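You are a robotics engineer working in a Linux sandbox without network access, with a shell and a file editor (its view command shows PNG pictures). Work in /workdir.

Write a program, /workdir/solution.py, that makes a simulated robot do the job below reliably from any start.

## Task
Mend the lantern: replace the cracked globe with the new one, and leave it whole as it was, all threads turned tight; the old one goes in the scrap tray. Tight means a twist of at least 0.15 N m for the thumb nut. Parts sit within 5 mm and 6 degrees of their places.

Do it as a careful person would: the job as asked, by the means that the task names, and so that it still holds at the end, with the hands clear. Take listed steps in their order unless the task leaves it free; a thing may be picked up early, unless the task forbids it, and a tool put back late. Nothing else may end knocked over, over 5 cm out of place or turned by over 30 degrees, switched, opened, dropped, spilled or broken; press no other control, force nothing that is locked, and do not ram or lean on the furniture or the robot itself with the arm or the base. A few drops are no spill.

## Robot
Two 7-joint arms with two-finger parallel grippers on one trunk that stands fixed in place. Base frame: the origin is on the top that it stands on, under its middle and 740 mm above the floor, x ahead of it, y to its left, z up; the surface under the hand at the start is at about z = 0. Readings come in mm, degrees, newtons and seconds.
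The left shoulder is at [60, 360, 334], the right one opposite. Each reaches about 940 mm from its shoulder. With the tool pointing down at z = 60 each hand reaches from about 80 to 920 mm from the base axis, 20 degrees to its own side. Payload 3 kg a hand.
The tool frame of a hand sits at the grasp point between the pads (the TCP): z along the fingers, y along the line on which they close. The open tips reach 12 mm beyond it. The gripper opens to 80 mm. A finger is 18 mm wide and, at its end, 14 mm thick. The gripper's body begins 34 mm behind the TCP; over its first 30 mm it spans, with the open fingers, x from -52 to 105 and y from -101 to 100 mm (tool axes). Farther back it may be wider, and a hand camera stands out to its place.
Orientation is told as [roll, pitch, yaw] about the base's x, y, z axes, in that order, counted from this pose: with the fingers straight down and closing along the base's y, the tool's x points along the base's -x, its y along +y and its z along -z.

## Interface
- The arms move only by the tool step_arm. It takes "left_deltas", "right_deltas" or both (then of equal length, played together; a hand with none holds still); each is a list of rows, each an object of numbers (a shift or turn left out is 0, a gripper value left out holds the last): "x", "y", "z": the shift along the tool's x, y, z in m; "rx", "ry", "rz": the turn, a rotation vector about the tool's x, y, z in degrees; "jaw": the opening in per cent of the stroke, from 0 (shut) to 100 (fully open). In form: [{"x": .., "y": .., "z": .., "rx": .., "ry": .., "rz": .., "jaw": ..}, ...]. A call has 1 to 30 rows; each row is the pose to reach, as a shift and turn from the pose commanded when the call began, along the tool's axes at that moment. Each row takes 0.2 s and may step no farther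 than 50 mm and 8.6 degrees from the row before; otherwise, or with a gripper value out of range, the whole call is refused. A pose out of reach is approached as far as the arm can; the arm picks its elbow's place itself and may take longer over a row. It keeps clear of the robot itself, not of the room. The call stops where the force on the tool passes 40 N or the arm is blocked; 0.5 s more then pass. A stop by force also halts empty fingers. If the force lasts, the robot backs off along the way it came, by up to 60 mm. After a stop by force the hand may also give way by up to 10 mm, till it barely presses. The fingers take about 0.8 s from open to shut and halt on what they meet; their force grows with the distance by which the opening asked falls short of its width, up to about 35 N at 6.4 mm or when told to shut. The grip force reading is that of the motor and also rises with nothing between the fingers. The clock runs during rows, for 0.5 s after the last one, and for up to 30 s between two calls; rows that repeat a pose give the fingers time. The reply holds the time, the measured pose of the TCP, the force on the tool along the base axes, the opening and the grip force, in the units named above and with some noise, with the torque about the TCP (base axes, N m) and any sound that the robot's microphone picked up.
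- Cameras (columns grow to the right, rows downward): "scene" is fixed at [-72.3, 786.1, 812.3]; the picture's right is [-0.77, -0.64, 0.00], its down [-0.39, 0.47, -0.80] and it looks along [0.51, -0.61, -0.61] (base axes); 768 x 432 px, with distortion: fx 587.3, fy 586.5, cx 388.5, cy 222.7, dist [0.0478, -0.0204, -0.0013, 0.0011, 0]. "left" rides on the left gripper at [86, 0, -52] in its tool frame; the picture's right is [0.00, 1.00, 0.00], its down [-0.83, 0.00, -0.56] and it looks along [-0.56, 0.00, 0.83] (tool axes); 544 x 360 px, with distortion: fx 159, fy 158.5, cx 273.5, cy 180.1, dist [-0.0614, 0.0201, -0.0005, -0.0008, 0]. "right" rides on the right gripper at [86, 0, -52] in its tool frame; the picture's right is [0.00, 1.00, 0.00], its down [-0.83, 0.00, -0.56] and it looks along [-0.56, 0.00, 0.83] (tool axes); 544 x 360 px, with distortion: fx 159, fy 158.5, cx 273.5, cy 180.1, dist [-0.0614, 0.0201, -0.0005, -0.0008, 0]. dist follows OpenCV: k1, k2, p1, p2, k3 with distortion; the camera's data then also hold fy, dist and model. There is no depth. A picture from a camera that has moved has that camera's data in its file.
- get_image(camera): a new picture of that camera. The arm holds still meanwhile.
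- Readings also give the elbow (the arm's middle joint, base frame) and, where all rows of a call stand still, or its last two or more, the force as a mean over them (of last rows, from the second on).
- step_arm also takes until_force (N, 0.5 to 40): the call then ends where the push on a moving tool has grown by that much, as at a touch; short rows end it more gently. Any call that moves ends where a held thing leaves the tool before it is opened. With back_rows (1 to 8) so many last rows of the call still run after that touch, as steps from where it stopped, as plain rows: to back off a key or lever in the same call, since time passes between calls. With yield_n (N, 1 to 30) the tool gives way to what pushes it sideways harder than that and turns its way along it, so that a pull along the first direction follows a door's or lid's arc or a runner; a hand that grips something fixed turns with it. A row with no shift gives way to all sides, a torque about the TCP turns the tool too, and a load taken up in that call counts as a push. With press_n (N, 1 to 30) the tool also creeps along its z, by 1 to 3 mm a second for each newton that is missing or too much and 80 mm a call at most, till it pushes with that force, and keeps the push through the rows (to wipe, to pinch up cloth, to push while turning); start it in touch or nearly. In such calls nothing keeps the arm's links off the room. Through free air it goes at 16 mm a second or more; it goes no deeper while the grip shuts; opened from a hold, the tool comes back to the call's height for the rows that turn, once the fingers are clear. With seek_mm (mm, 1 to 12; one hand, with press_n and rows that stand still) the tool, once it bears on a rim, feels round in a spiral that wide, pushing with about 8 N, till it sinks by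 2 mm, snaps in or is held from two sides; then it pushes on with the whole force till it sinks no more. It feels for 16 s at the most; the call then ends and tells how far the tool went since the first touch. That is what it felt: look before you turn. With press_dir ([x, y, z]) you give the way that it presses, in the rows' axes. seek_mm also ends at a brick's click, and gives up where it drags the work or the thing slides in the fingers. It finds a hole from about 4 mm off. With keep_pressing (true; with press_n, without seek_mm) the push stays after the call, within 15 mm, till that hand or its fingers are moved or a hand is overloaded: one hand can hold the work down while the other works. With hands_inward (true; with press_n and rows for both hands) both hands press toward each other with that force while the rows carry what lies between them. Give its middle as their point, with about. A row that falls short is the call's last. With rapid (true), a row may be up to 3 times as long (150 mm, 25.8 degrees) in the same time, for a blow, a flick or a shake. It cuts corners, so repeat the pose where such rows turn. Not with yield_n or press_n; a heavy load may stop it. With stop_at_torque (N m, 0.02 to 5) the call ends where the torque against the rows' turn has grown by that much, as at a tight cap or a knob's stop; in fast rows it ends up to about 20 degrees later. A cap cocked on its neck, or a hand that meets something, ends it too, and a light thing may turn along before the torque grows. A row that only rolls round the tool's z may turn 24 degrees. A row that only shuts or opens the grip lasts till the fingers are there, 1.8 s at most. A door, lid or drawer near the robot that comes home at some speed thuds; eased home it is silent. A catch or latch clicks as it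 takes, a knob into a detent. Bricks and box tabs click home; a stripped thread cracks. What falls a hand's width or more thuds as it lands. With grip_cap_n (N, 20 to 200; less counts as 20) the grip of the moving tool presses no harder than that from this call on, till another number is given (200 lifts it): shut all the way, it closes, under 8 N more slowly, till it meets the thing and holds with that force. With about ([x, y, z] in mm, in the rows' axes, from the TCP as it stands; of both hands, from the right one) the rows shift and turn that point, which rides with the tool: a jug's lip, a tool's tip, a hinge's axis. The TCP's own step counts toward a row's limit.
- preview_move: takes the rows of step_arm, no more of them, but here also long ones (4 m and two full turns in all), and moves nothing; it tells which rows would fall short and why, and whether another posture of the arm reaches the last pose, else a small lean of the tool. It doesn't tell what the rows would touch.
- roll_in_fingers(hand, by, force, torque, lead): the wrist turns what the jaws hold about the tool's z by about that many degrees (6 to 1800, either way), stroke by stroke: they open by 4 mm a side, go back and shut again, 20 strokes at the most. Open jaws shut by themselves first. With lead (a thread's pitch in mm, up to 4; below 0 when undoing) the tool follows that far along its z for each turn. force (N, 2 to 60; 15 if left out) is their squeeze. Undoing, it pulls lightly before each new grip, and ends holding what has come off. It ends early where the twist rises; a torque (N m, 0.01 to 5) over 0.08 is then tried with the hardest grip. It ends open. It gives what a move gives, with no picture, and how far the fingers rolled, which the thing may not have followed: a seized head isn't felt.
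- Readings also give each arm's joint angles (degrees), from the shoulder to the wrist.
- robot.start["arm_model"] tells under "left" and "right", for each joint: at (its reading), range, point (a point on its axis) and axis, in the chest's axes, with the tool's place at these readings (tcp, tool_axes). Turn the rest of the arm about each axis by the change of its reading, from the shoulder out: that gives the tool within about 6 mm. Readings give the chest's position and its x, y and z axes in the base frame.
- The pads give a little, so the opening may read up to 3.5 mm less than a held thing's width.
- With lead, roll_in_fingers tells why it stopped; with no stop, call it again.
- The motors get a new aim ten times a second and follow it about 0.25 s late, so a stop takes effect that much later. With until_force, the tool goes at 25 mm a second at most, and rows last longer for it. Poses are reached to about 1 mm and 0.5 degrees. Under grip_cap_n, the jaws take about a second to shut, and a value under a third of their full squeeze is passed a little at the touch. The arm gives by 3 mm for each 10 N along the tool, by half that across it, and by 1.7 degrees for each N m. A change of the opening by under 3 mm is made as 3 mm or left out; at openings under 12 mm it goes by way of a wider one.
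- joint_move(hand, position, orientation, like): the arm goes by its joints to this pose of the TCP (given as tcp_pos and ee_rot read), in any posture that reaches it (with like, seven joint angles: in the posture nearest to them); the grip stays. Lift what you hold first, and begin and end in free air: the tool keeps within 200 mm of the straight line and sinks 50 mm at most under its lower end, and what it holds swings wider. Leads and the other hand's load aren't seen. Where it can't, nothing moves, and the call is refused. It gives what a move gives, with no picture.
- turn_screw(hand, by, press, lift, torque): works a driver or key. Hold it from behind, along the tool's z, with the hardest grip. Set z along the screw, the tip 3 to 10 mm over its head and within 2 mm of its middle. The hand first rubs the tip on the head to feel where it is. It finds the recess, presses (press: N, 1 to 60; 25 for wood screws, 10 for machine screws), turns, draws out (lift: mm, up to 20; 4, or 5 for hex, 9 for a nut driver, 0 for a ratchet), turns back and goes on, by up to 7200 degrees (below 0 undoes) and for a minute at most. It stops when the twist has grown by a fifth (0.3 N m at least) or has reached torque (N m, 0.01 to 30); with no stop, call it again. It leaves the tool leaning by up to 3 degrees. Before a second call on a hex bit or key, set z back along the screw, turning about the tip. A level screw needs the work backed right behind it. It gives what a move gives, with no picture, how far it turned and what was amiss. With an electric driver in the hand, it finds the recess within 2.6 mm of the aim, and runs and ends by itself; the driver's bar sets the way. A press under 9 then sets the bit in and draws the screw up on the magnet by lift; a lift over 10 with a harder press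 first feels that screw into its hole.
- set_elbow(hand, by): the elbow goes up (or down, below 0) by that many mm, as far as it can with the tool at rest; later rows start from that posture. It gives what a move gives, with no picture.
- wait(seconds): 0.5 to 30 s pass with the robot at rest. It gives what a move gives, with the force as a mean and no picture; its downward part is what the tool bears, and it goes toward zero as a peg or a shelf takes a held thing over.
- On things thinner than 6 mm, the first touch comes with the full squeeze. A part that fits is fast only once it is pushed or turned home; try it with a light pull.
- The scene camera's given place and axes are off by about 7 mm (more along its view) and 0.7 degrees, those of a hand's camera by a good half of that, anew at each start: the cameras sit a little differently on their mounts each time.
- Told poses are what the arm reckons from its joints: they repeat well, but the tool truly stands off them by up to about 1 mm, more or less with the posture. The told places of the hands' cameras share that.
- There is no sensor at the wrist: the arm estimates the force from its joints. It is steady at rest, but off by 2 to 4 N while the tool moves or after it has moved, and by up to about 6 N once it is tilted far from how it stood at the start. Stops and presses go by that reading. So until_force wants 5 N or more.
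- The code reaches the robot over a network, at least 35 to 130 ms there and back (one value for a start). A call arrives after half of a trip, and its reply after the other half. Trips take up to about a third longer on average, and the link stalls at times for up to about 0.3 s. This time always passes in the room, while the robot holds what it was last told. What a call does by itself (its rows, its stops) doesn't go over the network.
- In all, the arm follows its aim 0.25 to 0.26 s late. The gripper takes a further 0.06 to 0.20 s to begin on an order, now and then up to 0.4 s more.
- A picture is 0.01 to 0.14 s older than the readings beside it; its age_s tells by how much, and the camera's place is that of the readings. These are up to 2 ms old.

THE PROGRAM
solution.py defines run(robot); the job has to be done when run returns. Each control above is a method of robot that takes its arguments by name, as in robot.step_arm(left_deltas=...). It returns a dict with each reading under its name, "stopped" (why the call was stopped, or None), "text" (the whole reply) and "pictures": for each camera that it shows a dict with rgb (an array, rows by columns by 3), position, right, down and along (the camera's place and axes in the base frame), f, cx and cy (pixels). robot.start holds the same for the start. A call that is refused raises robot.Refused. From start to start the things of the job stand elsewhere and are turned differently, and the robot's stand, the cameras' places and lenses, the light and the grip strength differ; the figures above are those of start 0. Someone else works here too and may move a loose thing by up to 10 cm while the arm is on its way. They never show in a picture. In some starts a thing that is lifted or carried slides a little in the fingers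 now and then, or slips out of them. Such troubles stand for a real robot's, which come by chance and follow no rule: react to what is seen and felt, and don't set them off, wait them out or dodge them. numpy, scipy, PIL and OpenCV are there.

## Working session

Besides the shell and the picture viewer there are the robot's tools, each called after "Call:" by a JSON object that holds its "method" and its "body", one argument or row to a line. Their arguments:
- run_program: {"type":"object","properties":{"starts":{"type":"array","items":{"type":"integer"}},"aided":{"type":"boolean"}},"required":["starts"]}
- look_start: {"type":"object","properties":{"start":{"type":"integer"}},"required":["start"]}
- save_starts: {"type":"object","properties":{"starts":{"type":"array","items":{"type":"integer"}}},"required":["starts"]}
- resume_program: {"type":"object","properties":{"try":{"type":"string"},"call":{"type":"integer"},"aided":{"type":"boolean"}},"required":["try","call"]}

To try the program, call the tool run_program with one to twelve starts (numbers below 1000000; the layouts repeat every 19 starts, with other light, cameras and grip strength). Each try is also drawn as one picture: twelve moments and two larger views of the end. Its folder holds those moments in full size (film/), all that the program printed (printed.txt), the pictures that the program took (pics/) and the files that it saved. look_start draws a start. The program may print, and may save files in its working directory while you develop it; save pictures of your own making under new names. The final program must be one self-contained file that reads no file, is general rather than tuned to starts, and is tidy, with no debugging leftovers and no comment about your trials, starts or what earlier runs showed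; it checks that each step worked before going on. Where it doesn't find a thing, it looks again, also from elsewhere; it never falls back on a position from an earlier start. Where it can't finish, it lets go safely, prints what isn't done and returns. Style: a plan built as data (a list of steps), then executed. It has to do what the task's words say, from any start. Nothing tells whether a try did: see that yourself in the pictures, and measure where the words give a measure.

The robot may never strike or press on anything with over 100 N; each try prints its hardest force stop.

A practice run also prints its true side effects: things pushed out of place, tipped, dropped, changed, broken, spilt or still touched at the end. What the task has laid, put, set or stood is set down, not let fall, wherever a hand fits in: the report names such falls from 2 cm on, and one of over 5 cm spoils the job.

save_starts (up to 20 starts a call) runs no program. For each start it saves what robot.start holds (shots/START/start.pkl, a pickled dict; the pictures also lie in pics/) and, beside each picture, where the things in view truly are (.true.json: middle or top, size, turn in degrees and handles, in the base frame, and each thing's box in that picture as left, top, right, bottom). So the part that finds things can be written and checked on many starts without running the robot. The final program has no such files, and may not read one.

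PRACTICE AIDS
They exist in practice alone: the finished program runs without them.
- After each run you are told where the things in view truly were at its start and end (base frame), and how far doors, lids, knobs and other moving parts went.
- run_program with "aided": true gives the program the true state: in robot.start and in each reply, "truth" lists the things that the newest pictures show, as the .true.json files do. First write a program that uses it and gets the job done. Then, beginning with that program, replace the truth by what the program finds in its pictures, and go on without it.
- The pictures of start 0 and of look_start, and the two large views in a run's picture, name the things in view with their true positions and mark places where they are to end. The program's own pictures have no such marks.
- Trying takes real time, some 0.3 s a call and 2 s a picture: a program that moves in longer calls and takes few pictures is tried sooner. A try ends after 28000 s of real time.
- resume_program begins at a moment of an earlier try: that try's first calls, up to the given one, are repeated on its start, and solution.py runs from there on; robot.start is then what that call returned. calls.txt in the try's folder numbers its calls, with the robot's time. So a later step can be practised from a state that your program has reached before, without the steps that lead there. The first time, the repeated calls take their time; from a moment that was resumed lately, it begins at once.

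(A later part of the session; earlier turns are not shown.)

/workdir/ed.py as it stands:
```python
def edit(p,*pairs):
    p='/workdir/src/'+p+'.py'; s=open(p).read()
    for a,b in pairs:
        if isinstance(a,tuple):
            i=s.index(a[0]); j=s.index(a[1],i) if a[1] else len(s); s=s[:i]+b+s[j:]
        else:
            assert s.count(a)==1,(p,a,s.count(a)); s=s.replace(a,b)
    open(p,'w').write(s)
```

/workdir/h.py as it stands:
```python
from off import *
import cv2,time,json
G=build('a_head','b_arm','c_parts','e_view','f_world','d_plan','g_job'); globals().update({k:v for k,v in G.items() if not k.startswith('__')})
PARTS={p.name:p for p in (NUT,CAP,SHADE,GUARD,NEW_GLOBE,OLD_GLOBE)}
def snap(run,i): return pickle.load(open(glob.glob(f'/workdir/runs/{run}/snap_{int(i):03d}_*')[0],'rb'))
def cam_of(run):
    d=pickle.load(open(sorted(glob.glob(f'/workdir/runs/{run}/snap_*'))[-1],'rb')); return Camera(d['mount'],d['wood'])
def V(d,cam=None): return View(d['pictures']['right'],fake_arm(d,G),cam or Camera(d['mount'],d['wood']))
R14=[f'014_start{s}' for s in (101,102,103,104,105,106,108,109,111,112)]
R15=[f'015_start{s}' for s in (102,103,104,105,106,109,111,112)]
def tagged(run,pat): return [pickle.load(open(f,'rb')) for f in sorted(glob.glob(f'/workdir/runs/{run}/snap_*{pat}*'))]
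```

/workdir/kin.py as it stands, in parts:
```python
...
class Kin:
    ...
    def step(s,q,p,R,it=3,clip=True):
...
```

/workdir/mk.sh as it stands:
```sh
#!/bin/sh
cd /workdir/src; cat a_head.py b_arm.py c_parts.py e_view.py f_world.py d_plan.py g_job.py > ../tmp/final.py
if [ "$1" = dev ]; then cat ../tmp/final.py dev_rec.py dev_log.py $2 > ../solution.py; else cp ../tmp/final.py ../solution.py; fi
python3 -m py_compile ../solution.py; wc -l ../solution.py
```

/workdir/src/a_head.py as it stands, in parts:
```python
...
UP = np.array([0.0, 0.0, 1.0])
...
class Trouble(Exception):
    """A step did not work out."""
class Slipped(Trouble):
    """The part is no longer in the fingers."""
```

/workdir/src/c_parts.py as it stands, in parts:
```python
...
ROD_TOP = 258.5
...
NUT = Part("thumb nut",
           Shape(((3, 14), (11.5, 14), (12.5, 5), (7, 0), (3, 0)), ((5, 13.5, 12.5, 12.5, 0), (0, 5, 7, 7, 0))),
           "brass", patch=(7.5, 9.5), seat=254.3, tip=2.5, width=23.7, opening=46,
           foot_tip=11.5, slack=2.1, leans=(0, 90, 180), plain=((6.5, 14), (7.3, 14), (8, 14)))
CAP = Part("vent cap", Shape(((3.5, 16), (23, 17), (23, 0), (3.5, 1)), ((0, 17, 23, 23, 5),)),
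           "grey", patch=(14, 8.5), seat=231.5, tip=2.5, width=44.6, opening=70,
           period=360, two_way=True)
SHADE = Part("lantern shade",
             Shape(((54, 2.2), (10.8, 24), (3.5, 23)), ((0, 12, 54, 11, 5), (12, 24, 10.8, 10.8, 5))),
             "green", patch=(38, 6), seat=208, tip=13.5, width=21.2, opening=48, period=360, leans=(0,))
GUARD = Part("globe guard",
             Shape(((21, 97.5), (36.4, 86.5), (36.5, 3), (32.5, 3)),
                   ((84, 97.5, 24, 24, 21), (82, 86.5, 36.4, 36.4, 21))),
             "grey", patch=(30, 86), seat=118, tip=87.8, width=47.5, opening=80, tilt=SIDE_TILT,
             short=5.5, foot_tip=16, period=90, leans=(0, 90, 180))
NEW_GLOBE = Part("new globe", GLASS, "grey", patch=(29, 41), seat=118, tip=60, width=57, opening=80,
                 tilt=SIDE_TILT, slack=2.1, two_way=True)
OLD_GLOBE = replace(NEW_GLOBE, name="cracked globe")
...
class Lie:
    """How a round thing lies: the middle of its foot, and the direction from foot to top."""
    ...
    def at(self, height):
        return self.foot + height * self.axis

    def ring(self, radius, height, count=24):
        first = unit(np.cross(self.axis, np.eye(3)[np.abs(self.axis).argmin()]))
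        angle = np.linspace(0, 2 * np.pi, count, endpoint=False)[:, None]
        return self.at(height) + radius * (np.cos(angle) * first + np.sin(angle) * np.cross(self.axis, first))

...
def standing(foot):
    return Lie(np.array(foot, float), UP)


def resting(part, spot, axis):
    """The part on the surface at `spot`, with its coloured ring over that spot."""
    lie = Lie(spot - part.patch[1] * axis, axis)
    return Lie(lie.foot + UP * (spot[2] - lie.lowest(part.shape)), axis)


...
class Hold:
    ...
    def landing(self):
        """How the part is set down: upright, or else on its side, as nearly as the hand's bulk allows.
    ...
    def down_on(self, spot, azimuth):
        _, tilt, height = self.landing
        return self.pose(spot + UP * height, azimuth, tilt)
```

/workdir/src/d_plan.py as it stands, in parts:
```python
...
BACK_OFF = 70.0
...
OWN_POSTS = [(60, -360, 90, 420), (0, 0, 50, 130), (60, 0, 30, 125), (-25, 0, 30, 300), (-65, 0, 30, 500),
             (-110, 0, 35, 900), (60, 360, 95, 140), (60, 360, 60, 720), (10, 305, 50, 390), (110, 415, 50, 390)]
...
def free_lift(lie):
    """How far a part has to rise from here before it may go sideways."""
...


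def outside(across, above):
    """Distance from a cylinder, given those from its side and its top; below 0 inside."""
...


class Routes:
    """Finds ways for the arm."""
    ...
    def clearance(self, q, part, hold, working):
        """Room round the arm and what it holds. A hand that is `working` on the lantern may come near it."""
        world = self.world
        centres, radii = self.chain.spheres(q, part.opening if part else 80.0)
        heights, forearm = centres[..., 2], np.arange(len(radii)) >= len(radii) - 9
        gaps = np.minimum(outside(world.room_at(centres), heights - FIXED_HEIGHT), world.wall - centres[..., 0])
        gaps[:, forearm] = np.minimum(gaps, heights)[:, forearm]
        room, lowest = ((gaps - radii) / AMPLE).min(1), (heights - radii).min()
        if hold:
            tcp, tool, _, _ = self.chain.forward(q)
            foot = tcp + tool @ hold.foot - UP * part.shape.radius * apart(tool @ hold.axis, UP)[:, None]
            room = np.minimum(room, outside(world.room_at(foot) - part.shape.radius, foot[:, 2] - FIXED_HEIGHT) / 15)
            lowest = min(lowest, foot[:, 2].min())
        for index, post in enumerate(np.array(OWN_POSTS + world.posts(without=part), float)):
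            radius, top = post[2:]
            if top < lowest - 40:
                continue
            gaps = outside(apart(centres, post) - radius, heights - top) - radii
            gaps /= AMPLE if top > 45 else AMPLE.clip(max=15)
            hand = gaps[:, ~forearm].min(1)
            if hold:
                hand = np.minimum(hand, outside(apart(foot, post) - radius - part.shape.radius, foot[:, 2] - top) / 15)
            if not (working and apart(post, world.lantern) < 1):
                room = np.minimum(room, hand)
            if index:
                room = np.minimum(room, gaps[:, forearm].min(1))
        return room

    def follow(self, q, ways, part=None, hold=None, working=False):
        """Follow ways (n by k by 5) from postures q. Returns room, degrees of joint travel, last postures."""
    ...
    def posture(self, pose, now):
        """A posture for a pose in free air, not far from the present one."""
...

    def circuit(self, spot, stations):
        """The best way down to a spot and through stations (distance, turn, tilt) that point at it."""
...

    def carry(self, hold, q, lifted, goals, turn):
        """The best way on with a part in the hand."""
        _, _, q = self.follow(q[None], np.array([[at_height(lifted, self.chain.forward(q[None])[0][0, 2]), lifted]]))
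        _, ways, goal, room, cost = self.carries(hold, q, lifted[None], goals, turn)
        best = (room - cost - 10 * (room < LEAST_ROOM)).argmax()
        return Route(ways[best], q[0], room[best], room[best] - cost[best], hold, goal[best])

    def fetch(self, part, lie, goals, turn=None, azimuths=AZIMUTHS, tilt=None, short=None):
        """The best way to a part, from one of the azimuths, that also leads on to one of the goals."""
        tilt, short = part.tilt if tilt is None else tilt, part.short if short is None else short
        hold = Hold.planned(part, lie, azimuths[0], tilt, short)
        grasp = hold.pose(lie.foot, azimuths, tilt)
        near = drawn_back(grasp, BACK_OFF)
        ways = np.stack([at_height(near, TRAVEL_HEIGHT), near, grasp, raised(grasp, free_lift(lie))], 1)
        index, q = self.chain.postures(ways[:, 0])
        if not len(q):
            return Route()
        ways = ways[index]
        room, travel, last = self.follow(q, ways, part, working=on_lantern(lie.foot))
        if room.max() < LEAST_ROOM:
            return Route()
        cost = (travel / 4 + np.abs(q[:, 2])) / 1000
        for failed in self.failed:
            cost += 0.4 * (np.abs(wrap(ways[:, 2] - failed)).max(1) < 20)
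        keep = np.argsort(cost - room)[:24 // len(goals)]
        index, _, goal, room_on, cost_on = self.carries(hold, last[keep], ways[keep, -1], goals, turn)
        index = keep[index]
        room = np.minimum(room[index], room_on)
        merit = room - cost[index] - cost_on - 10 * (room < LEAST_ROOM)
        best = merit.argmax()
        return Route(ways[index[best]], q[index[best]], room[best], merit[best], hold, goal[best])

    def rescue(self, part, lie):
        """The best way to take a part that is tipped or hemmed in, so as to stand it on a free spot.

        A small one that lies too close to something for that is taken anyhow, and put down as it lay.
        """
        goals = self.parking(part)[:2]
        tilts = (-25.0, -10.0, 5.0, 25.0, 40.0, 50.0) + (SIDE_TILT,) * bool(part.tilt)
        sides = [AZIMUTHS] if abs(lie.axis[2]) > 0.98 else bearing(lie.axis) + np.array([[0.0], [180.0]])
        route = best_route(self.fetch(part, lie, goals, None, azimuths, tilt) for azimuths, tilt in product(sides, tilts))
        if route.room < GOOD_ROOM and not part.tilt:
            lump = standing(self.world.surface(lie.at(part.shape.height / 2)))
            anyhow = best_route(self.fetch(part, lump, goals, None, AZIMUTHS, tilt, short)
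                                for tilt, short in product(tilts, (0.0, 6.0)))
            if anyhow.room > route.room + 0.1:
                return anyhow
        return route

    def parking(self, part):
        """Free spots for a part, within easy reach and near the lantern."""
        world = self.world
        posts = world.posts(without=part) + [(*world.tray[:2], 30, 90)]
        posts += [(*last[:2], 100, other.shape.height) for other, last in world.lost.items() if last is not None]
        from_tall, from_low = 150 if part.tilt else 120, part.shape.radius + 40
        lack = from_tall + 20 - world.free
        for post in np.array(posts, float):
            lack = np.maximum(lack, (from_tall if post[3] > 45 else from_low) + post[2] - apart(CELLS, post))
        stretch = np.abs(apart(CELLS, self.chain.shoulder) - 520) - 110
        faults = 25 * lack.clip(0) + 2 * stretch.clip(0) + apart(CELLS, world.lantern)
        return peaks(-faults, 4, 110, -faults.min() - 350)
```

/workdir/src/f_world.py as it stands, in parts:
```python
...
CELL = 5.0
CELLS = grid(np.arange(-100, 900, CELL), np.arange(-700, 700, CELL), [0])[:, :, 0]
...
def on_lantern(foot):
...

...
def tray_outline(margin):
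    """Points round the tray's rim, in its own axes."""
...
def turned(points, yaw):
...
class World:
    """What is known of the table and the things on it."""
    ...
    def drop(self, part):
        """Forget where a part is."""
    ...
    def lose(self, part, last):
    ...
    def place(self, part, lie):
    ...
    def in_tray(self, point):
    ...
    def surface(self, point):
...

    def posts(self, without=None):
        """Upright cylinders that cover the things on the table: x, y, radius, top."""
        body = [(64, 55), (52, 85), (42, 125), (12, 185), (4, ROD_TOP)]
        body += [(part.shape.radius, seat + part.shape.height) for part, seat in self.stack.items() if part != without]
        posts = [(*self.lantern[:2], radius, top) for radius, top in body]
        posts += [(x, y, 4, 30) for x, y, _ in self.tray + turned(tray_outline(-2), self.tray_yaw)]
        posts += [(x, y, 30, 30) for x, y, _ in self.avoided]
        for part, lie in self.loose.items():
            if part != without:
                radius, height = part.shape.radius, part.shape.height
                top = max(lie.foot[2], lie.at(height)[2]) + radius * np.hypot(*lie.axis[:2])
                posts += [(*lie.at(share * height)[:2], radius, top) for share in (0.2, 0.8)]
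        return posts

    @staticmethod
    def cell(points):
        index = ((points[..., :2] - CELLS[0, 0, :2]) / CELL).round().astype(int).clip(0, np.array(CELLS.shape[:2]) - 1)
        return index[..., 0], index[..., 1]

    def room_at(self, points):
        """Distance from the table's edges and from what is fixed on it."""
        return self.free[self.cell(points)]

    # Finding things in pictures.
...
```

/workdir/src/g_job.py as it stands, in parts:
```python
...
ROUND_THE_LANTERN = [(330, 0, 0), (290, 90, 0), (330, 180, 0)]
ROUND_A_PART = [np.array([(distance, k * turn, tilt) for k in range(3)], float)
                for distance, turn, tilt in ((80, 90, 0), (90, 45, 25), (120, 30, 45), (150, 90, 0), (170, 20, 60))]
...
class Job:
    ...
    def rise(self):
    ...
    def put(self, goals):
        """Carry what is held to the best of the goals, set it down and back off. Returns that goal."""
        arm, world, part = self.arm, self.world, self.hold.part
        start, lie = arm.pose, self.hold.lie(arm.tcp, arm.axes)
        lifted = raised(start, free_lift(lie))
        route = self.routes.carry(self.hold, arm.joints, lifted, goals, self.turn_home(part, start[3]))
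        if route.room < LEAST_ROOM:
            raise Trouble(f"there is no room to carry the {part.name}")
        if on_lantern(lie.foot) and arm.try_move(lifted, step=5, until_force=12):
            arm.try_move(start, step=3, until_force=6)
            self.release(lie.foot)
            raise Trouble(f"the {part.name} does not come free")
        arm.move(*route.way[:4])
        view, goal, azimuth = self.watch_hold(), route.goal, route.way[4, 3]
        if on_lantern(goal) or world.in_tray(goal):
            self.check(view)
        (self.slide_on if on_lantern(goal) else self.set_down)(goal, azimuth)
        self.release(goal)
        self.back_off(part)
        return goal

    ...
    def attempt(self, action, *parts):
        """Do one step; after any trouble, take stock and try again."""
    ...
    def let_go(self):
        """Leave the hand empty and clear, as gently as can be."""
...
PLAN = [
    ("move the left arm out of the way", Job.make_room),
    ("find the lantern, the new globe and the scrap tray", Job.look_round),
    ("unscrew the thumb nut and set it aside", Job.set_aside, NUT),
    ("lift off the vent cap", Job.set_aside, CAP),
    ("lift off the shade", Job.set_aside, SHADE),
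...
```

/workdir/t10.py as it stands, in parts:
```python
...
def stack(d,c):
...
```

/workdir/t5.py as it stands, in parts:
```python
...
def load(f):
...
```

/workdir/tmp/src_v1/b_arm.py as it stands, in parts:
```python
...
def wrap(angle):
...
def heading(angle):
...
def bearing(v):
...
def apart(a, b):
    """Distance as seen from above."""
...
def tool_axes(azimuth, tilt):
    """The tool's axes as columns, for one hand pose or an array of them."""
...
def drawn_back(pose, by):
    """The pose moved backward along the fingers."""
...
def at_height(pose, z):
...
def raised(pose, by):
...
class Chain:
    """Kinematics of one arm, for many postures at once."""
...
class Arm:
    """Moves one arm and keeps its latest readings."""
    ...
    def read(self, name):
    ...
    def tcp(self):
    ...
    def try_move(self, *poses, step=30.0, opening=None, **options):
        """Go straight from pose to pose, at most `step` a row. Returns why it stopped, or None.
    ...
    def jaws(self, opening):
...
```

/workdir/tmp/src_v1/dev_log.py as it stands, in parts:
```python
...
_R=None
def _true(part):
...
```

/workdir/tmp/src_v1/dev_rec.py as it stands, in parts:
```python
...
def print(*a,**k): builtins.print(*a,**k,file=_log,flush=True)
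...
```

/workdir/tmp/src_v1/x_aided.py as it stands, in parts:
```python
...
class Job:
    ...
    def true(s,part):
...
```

```bash
cd /workdir; python3 - <<'E'
from ed import edit
edit('g_job',('''            world.lose(part, world.lie(part).foot)
            raise Trouble(f"the fingers did not''','''            self.arm.jaws(part.opening)
            world.lose(part, world.lie(part).foot)
            raise Trouble(f"the fingers did not'''.replace('self.arm','arm')),
('''        elif self.arm.width < 30:
            self.arm.jaws(self.arm.width + 20)
        self.rise()
        self.arm.jaws(80)
''','''        self.rise()
        self.arm.jaws(80)
'''))
E
cat > t21.py <<'E'
from h import *
def world(s):
    T={t['name']:t for c in ('left','right','scene') for t in json.load(open(f'shots/{s}/pics/000_{c}.true.json'))['things']}
    w=World(); w.lantern=np.array([*T['thumb nut']['centre'][:2],0.]); w.tray=np.array([*T['scrap']['top'][:2],0.]); w.tray_yaw=T['scrap']['yaw']
    w.place(NEW_GLOBE,standing([*T['new globe']['centre'][:2],0]))
    t=T.get('leaflet',dict(centre=[650,480,0],yaw=90)); L=turned(CELLS-t['centre'],-t['yaw']); table=~((np.abs(L[...,0])<225)&(np.abs(L[...,1])<110))&(CELLS[...,0]>10)&(CELLS[...,0]<745)&(CELLS[...,1]>-470)
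    for c,r in (((0,0,0),95),((50,-350,0),125),((50,350,0),125)): table&=apart(CELLS,np.array(c))>r
    w.free=CELL*ndimage.distance_transform_edt(np.pad(table,1))[1:-1,1:-1]; w.wall=745
    return w,Routes(Chain(pickle.load(open(f'shots/{s}/start.pkl','rb')),'right'),w)
if __name__=='__main__':
  for s in map(int,sys.argv[1:]):
    w,R=world(s); t0=time.time(); turns=dict.fromkeys(w.stack,0.); out=[]
    c=R.circuit(w.lantern,ROUND_THE_LANTERN); c2=max(R.circuit(w.lie(NEW_GLOBE).foot,st+[82,0,0]).room for st in ROUND_A_PART)
    for part,kind in [(NUT,'p'),(CAP,'p'),(SHADE,'p'),(GUARD,'p'),(OLD_GLOBE,'t'),(NEW_GLOBE,'f'),(GUARD,'f'),(SHADE,'f'),(CAP,'f'),(NUT,'f')]:
        goals=R.parking(part) if kind=='p' else [w.tray+UP*4] if kind=='t' else [w.lantern+UP*part.seat]
        lie=w.lie(part); r=R.fetch(part,lie,goals,-turns[part] if part in turns else None)
        q=R.follow(r.posture[None],r.way[None,:3],part,working=True)[2][0]; w.drop(part)
        c3=R.carry(r.hold,q,r.way[-1],goals,-turns[part] if part in turns else None); by=c3.way[4,3]-c3.way[0,3]
        if part in turns: turns[part]+=by
        w.place(part,standing(c3.goal)); out.append(f"{c3.room:.2f}"+(f" t{wrap(turns[part]):.0f}" if kind=='f' and part.period and abs(wrap(turns[part]))>1 else ''))
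    print(s,w.lantern[:2].astype(int),f'{c.room:.1f} {c2:.1f}',' | '.join(out),f'{time.time()-t0:.0f}s',flush=True)
E
export OMP_NUM_THREADS=1; (python3 t21.py 0 1 2 3 4 5 6 7 8 9 > tmp/a.txt 2>&1 &) ; python3 t21.py 10 11 12 13 14 15 16 17 18; sleep 25; cat tmp/a.txt
```

```text
10 [315 210] 1.0 1.0 1.00 | 1.00 | 0.60 | 1.00 | 1.00 | 1.00 | 1.00 | 0.68 | 1.00 | 1.00 20s
11 [492 179] 1.0 0.8 1.00 | 1.00 | 1.00 | 1.00 | 0.82 | 1.00 | 1.00 | 1.00 | 1.00 | 1.00 21s
12 [220 215] 1.0 1.0 1.00 | 1.00 | 1.00 | 1.00 | 0.59 | 1.00 | 1.00 | 1.00 | 1.00 | 1.00 22s
13 [460 137] 1.0 1.0 1.00 | 1.00 | 0.98 | 1.00 | 1.00 | 1.00 | 1.00 | 1.00 | 1.00 | 1.00 21s
14 [286 169] 1.0 1.0 1.00 | 0.72 | 1.00 | 1.00 | 0.35 | 1.00 | 1.00 | 1.00 | 0.80 | 1.00 20s
15 [231 177] 1.0 1.0 1.00 | 1.00 | 1.00 | 1.00 | 0.95 | 1.00 | 1.00 | 1.00 | 1.00 | 1.00 18s
16 [493  17] 1.0 1.0 1.00 | 0.90 | 1.00 | 0.88 | 1.00 | 1.00 | 1.00 | 1.00 | 1.00 | 1.00 19s
17 [206 127] 1.0 0.6 1.00 | 0.92 | 0.89 | 1.00 | 1.00 | 0.99 | 1.00 | 0.89 | 1.00 | 1.00 19s
18 [329 107] 1.0 1.0 1.00 | 0.87 | 1.00 | 1.00 | 0.53 | 1.00 | 1.00 | 1.00 | 1.00 | 1.00 19s
0 [409 201] 1.0 1.0 0.99 | 1.00 | 1.00 | 1.00 | 1.00 | 0.84 | 1.00 | 1.00 | 1.00 | 1.00 21s
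1 [367 207] 1.0 1.0 1.00 | 1.00 | 1.00 | 1.00 | 1.00 | 1.00 | 1.00 | 1.00 | 1.00 | 1.00 22s
2 [295 213] 1.0 1.0 1.00 | 1.00 | 1.00 | 1.00 | 0.78 | 1.00 | 1.00 | 1.00 | 1.00 | 1.00 22s
3 [372 127] 1.0 1.0 1.00 | 0.27 | 0.34 | 1.00 | 1.00 | 1.00 | 1.00 | 0.57 | 1.00 | 1.00 19s
4 [410  89] 1.0 0.9 1.00 | 0.56 | 0.98 | 1.00 | 0.89 | 1.00 | 1.00 | 1.00 | 0.90 | 1.00 20s
5 [373 105] 1.0 1.0 0.80 | 1.00 | 0.51 | 1.00 | 1.00 | 1.00 | 1.00 | 0.79 | 1.00 | 0.87 20s
6 [381 106] 1.0 0.7 1.00 | 1.00 | 1.00 | 1.00 | 1.00 | 1.00 | 1.00 | 1.00 | 1.00 | 1.00 19s
7 [339 178] 1.0 1.0 1.00 | 1.00 | 1.00 | 1.00 | 1.00 | 1.00 | 1.00 | 1.00 | 1.00 | 1.00 18s
8 [390 220] 1.0 1.0 1.00 | 1.00 | 1.00 | 1.00 | 1.00 | 1.00 | 1.00 | 1.00 | 1.00 | 1.00 20s
9 [291 123] 1.0 0.7 1.00 | 0.85 | 1.00 | 1.00 | 0.51 | 1.00 | 1.00 | 1.00 | 0.91 | 1.00 20s
```

```bash
cd /workdir; cat > t29.py <<'E'
from t21 import *
rng=np.random.default_rng(int(sys.argv[1])); kind=sys.argv[2]
def prepared(s,part):
    w,R=world(s)
    for p in (NUT,CAP,SHADE,GUARD):
        if p is part: break
        w.place(p,standing(R.parking(p)[0]))
    w.drop(part); return w,R
for n in range(int(sys.argv[3])):
    s=rng.integers(19); part=[NUT,CAP,GUARD][n%3]; w,R=prepared(s,part)
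    for _ in range(1000):
        ax=[UP,-UP if 180 in part.leans else UP,heading(rng.uniform(0,360))][rng.choice(3,p=[.2,.2,.6])]; a=rng.uniform(0,360)
        lie0=resting(part,np.zeros(3),ax); mid=lie0.at(part.shape.height/2)*[1,1,0]
        pts=np.vstack([lie0.ring(r,h) for r,h in part.shape.circles])-mid
        if kind=='ring': c=w.lantern+heading(a)*(64.5-(pts@heading(a)).min())
        else: c=w.lantern+heading(a)*rng.uniform(70,450)
        P=pts+c
        if w.room_at(P).min()>0 and all(apart(P,np.array(p)).min()>p[2] and apart(c,np.array(p))>p[2]+10 for p in w.posts()): break
    lie=Lie(lie0.foot-mid+c+UP*w.surface(c)[2],ax); w.place(part,lie); t0=time.time()
    look=[round(R.circuit(c,st+[part.shape.height,0,0]).room,1) for st in ROUND_A_PART]
    r=R.rescue(part,lie)
    print(s,part.name[-5:],f'lean {lie.lean:.0f} rel {wrap(bearing(ax)-a):.0f}',c[:2].astype(int),f'd {apart(c,w.lantern):.0f} free {w.room_at(c):.0f} look {max(look)} room {r.room:.2f}',
      '' if r.way is None else f'tilt {r.way[2,4]:.0f} azrel {wrap(r.way[2,3]-a-180):.0f} level {r.hold.level:.0f} land {r.hold.landing[0]:.0f}',f'{time.time()-t0:.0f}s',flush=True)
E
export OMP_NUM_THREADS=1; (python3 t29.py 1 ring 21 > tmp/a.txt 2>&1 &) ; python3 t29.py 2 any 24; sleep 20; echo; cat tmp/a.txt
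```

```text
15 b nut lean 90 rel 74 [480 339] d 298 free 30 look -1.0 room -inf  1s
4 t cap lean 0 rel -20 [574 148] d 174 free 110 look 0.2 room 0.87 tilt 40 azrel -80 level 40 land 0 14s
3 guard lean 0 rel -125 [222 344] d 264 free 45 look -1.0 room 0.59 tilt 50 azrel -140 level 50 land 0 10s
12 b nut lean 90 rel -154 [ 45 598] d 421 free 35 look -2.6 room -inf  1s
4 t cap lean 0 rel -38 [526 178] d 147 free 81 look -0.3 room 0.24 tilt 50 azrel -83 level 50 land 0 35s
8 guard lean 90 rel 57 [247 447] d 269 free 96 look -1.3 room -inf  0s
1 b nut lean 0 rel 107 [294 -25] d 243 free 202 look 1.0 room 0.39 tilt -25 azrel -133 level -25 land 0 15s
4 t cap lean 90 rel 67 [289 168] d 145 free 175 look -0.2 room 0.64 tilt 5 azrel -162 level 5 land 0 34s
18 guard lean 0 rel -162 [ 85 185] d 256 free 45 look -1.0 room 0.28 tilt 50 azrel 168 level 50 land 0 5s
3 b nut lean 90 rel -114 [699  -9] d 355 free 45 look 0.2 room 0.67 tilt -25 azrel 38 level -25 land 0 22s
1 t cap lean 90 rel -125 [519 172] d 156 free 65 look 0.9 room 1.00 tilt 50 azrel -62 level 50 land 0 36s
10 guard lean 90 rel -127 [491 257] d 183 free 86 look 0.8 room 0.10 tilt -10 azrel 53 level 80 land 1 7s
9 b nut lean 90 rel 129 [417 128] d 126 free 97 look 1.0 room -inf  2s
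17 t cap lean 90 rel 116 [295 105] d 93 free 175 look 0.6 room 0.14 tilt 40 azrel -64 level 130 land 30 4s
12 guard lean 90 rel 180 [349 269] d 140 free 135 look 1.0 room -inf  1s
3 b nut lean 90 rel -161 [ 700 -100] d 399 free 45 look 0.6 room 0.70 tilt 50 azrel -161 level -40 land 8 6s
4 t cap lean 90 rel 158 [332  21] d 103 free 241 look 1.0 room -inf  2s
15 guard lean 90 rel 120 [160  46] d 148 free 72 look 1.0 room -inf  1s
8 b nut lean 180 rel -51 [258  59] d 207 free 173 look 1.0 room 1.00 tilt 50 azrel 99 level -130 land 41 16s
4 t cap lean 0 rel -169 [121 144] d 294 free 92 look -0.4 room 0.35 tilt 40 azrel -169 level 40 land 0 12s
10 guard lean 90 rel 163 [322 338] d 128 free 145 look 0.9 room -inf  1s
11 b nut lean 90 rel 169 [473 346] d 169 free 86 look -1.3 room 0.68 tilt 40 azrel 84 level 40 land 0 24s
11 t cap lean 90 rel 124 [614 140] d 128 free 130 look -0.4 room 0.33 tilt -10 azrel 124 level -100 land 30 4s
8 guard lean 90 rel -87 [336 469] d 255 free 155 look -1.7 room -inf  0s

8 b nut lean 0 rel 18 [463 195] d 77 free 93 look 1.0 room -0.02 tilt -25 azrel 153 level -25 land 0 4s
9 t cap lean 90 rel 174 [326  56] d 75 free 211 look 1.0 room 0.17 tilt 50 azrel -6 level 140 land 30 3s
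4 guard lean 0 rel 89 [412 -11] d 101 free 300 look 1.0 room 0.83 tilt 50 azrel 59 level 50 land 0 17s
7 b nut lean 180 rel -104 [357 103] d 77 free 120 look 0.6 room -0.02 tilt -25 azrel 166 level -25 land 0 5s
2 t cap lean 0 rel -145 [223 262] d 87 free 72 look 0.4 room -inf  2s
5 guard lean 180 rel -90 [373   4] d 101 free 163 look 0.9 room 0.96 tilt -25 azrel -135 level 155 land 30 16s
1 b nut lean 90 rel 161 [354 280] d 75 free 156 look 0.0 room -inf  2s
5 t cap lean 90 rel -128 [285  96] d 88 free 202 look 0.3 room -0.08 tilt -10 azrel -128 level -100 land 30 10s
5 guard lean 90 rel 4 [287  31] d 113 free 197 look 1.0 room -0.84 tilt -10 azrel -176 level 80 land 1 4s
2 b nut lean 0 rel 170 [219 199] d 77 free 103 look 0.3 room -inf  2s
16 t cap lean 90 rel 75 [546 -54] d 89 free 176 look 0.7 room 0.13 tilt 50 azrel -7 level 50 land 0 15s
8 guard lean 180 rel -122 [444 134] d 101 free 157 look 0.9 room 1.00 tilt -25 azrel 133 level 155 land 30 16s
11 b nut lean 90 rel 131 [538 241] d 78 free 72 look 0.2 room -inf  1s
9 t cap lean 90 rel 12 [308  47] d 77 free 221 look 1.0 room -0.01 tilt -25 azrel -178 level -25 land 0 10s
16 guard lean 0 rel -29 [581  66] d 101 free 65 look 0.6 room 0.09 tilt -25 azrel 106 level -25 land 0 7s
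3 b nut lean 180 rel 177 [448 130] d 77 free 78 look 0.1 room -inf  2s
15 t cap lean 90 rel 158 [214 256] d 81 free 67 look 0.5 room -inf  2s
12 guard lean 90 rel 148 [259 105] d 117 free 186 look 1.0 room -inf  1s
18 b nut lean 90 rel 92 [389  59] d 77 free 209 look 0.9 room -inf  2s
18 t cap lean 90 rel 143 [413 120] d 85 free 146 look 0.9 room 0.11 tilt 40 azrel -37 level 130 land 30 10s
9 guard lean 180 rel -97 [302  22] d 101 free 211 look 0.9 room 0.92 tilt -25 azrel -142 level 155 land 30 16s
```

```bash
cd /workdir; python3 - <<'E'
from ed import edit
edit('f_world',
(("    def posts","    @staticmethod\n    def cell"),'''    def posts(self, without=None):
        """Upright cylinders that cover the things on the table: x, y, radius, top, bottom."""
        body = [(64, 55, 0), (52, 75, 0), (40, 85, 0), (42, 125, 95), (12, 185, 0), (4, ROD_TOP, 0)]
        body += [(part.shape.radius, seat + part.shape.height, seat)
                 for part, seat in self.stack.items() if part != without]
        posts = [(*self.lantern[:2], *size) for size in body]
        posts += [(x, y, 4, 30, 0) for x, y, _ in self.tray + turned(tray_outline(-2), self.tray_yaw)]
        posts += [(x, y, 30, 30, 0) for x, y, _ in self.avoided]
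        for part, lie in self.loose.items():
            if part != without:
                radius, height = part.shape.radius, part.shape.height
                top = max(lie.foot[2], lie.at(height)[2]) + radius * np.hypot(*lie.axis[:2])
                posts += [(*lie.at(share * height)[:2], radius, top, 0) for share in (0.2, 0.8)]
        return posts

'''))
edit('d_plan',
("        for index, post in enumerate(np.array(OWN_POSTS + world.posts(without=part), float)):\n            radius, top = post[2:]",
 "        for index, post in enumerate(np.array([(*post, 0) for post in OWN_POSTS] + world.posts(without=part))):\n            radius, top, bottom = post[2:]"),
("outside(apart(centres, post) - radius, heights - top) - radii","outside(apart(centres, post) - radius, np.maximum(heights - top, bottom - heights)) - radii"),
(("    def carry(","        _, ways, goal, room, cost = self.carries"),'''    def way_out(self, grasp, lie):
        """Where a part is taken first: straight up, or back along the fingers from beside something tall."""
        world, back = self.world, 0.0
        if not (on_lantern(lie.foot) or world.in_tray(lie.foot)):
            back = BACK_OFF * (min(apart(lie.foot, world.lantern) - 64, world.room_at(lie.foot)) < 90)
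        return at_height(drawn_back(grasp, back), grasp[..., 2] + free_lift(lie))

    def carry(self, hold, q, start, goals, turn):
        """The best way on with a part in the hand."""
        lifted = self.way_out(start, hold.lie(start[:3], tool_axes(*start[3:])))
        _, _, q = self.follow(q[None], np.array([[start, lifted]]))
'''),
("raised(grasp, free_lift(lie))], 1)","self.way_out(grasp, lie)], 1)"),
("(-25.0, -10.0, 5.0, 25.0, 40.0, 50.0)","(-25.0, -10.0, 10.0, 30.0, 45.0, 55.0)"),
("[(*world.tray[:2], 30, 90)]","[(*world.tray[:2], 30, 90, 0)]"),
("100, other.shape.height) for other, last in world.lost.items() if last is not None]","100, other.shape.height, 0)\n                  for other, last in world.lost.items() if last is not None]"))
edit('g_job',
('''        lifted = raised(start, free_lift(lie))
        route = self.routes.carry(self.hold, arm.joints, lifted,''','''        route = self.routes.carry(self.hold, arm.joints, start,'''),
("arm.try_move(lifted, step=5","arm.try_move(route.way[0], step=5"))
E
sed -i 's/c3=R.carry(r.hold,q,r.way\[-1\]/c3=R.carry(r.hold,q,r.way[2]/' t21.py
export OMP_NUM_THREADS=1; (python3 t29.py 1 ring 21 > tmp/a.txt 2>&1 &) ; python3 t29.py 2 any 24 | grep -v "room 0.[3-9]\|room 1"; sleep 20; echo; cat tmp/a.txt| grep -v "room 0.[3-9]\|room 1"
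```

```text
15 b nut lean 90 rel 74 [480 339] d 298 free 30 look -1.0 room -inf  1s
12 b nut lean 90 rel -154 [ 45 598] d 421 free 35 look -2.6 room -inf  1s
4 t cap lean 0 rel -38 [526 178] d 147 free 81 look -0.3 room 0.23 tilt 30 azrel -68 level 30 land 0 33s
8 guard lean 90 rel 57 [247 447] d 269 free 96 look -1.3 room -inf  0s
9 b nut lean 90 rel 129 [417 128] d 126 free 97 look 1.0 room -inf  2s
17 t cap lean 90 rel 116 [295 105] d 93 free 175 look 0.6 room 0.14 tilt 45 azrel -64 level 135 land 30 7s
12 guard lean 90 rel 180 [349 269] d 140 free 135 look 1.0 room -inf  1s
4 t cap lean 90 rel 158 [332  21] d 103 free 241 look 1.0 room -0.64 tilt 45 azrel -71 level 45 land 0 5s
15 guard lean 90 rel 120 [160  46] d 148 free 72 look 1.0 room -inf  1s
10 guard lean 90 rel 163 [322 338] d 128 free 145 look 0.9 room -inf  1s
8 guard lean 90 rel -87 [336 469] d 255 free 155 look -1.7 room -inf  0s

9 t cap lean 90 rel 174 [326  56] d 75 free 211 look 1.0 room 0.28 tilt 55 azrel -13 level 55 land 0 11s
7 b nut lean 180 rel -104 [357 103] d 77 free 120 look 0.6 room 0.02 tilt 55 azrel 1 level -125 land 36 16s
2 t cap lean 0 rel -145 [223 262] d 87 free 72 look 0.4 room -inf  2s
1 b nut lean 90 rel 161 [354 280] d 75 free 156 look 0.0 room -inf  2s
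5 t cap lean 90 rel -128 [285  96] d 88 free 202 look 0.3 room -0.03 tilt -10 azrel -128 level -100 land 30 14s
5 guard lean 90 rel 4 [287  31] d 113 free 197 look 1.0 room -0.14 tilt -10 azrel -176 level 80 land 1 3s
2 b nut lean 0 rel 170 [219 199] d 77 free 103 look 0.3 room -inf  2s
11 b nut lean 90 rel 131 [538 241] d 78 free 72 look 0.2 room -inf  1s
16 guard lean 0 rel -29 [581  66] d 101 free 65 look 0.6 room 0.20 tilt 30 azrel -74 level 30 land 0 7s
3 b nut lean 180 rel 177 [448 130] d 77 free 78 look 0.1 room -inf  2s
15 t cap lean 90 rel 158 [214 256] d 81 free 67 look 0.5 room -inf  2s
12 guard lean 90 rel 148 [259 105] d 117 free 186 look 1.0 room -inf  1s
18 b nut lean 90 rel 92 [389  59] d 77 free 209 look 0.9 room 0.12 tilt 55 azrel 23 level 55 land 0 8s
```

```bash
cd /workdir; python3 - <<'E'
from ed import edit
edit('dev_log',
("lambda s,r,v,p: print(f\"   [{_R.calls}|{_R.n-1}] rod","lambda s,r,v,p,e: print(f\"   [{_R.calls}|{_R.n-1}] rod"),
("lambda s,r,g,a: print(f\"   [{_R.calls}] down {g} high {r:.1f} F {s.arm.read('ft_force')}\")","lambda s,r,g,a,sl: print(f\"   [{_R.calls}] down {g} {r} high {s.arm.tcp[2]-s.hold.down_on(g,a)[2]:.1f} F {s.arm.read('ft_force')}\")"),
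("{r.way[3,3]:.0f} tilt {r.way[0,4]:.0f}->{r.way[3,4]:.0f}","{r.way[4,3]:.0f} tilt {r.way[0,4]:.0f}->{r.way[4,4]:.0f}"),
("    builtins.print([l.strip() for l in open('log.txt') if 'trouble' in l or 'Not done' in l or 'mended' in l or 'SLID' in l])","    L=open('log.txt').read(); builtins.print(L.count('trouble'),'troubles',L.count('slipped'),'slips',[l.strip()[:60] for l in L.split('\\n') if 'Not done' in l or 'mended' in l or 'GAVE' in l])"))
E
cat > src/x_drop.py <<'E'

import random
_force=dict(on=False)
_rows=Arm.rows
def _rows2(self,rows,**o):
    if _force['on'] and sys._getframe(2).f_code.co_name=='move' and sys._getframe(3).f_code.co_name=='put' and len(rows)>4:
        _force['on']=False
        k=_force['rng'].randrange(0,len(rows)); w=min(80,self.width+6)
        rows=(rows+rows[-1:]*3)[:min(30,k+3)]; rows=[dict(r,jaw=w/0.8) if i>=max(0,min(k,27)-1) else r for i,r in enumerate(rows)]
        try: _rows(self,rows)
        except Slipped: pass
        print('   FORCED DROP at',self.pose); raise Slipped('forced')
    return _rows(self,rows,**o)
Arm.rows=_rows2
def _exp(robot):
    global TRIES
    TRIES=5
    job = Job(robot); gone=set(); _force['rng']=rng=random.Random(str(robot.start['right_tcp_pos'])+'a')
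    for title,*step in PLAN:
        part=step[1] if len(step)>1 else None
        if part in gone: continue
        print(title)
        _force['on']= step[0] in(Job.set_aside,Job.fit) and rng.random()<{NUT:.9,CAP:.8,GUARD:.7,SHADE:.3}.get(part,0)
        if not job.attempt(*step):
            print('GAVE UP',title,_true(part) if part else '')
            if part in (None,OLD_GLOBE,NEW_GLOBE) or (part in job.world.stack and step[0]==Job.set_aside): return
            job.let_go(); job.world.lost.pop(part,None); gone.add(part)
            if part!=NUT: gone.add(NUT)
    print('mended' if not gone else 'ended')
_run=_exp
E
./mk.sh dev x_drop.py
```

```text
1546 ../solution.py
```

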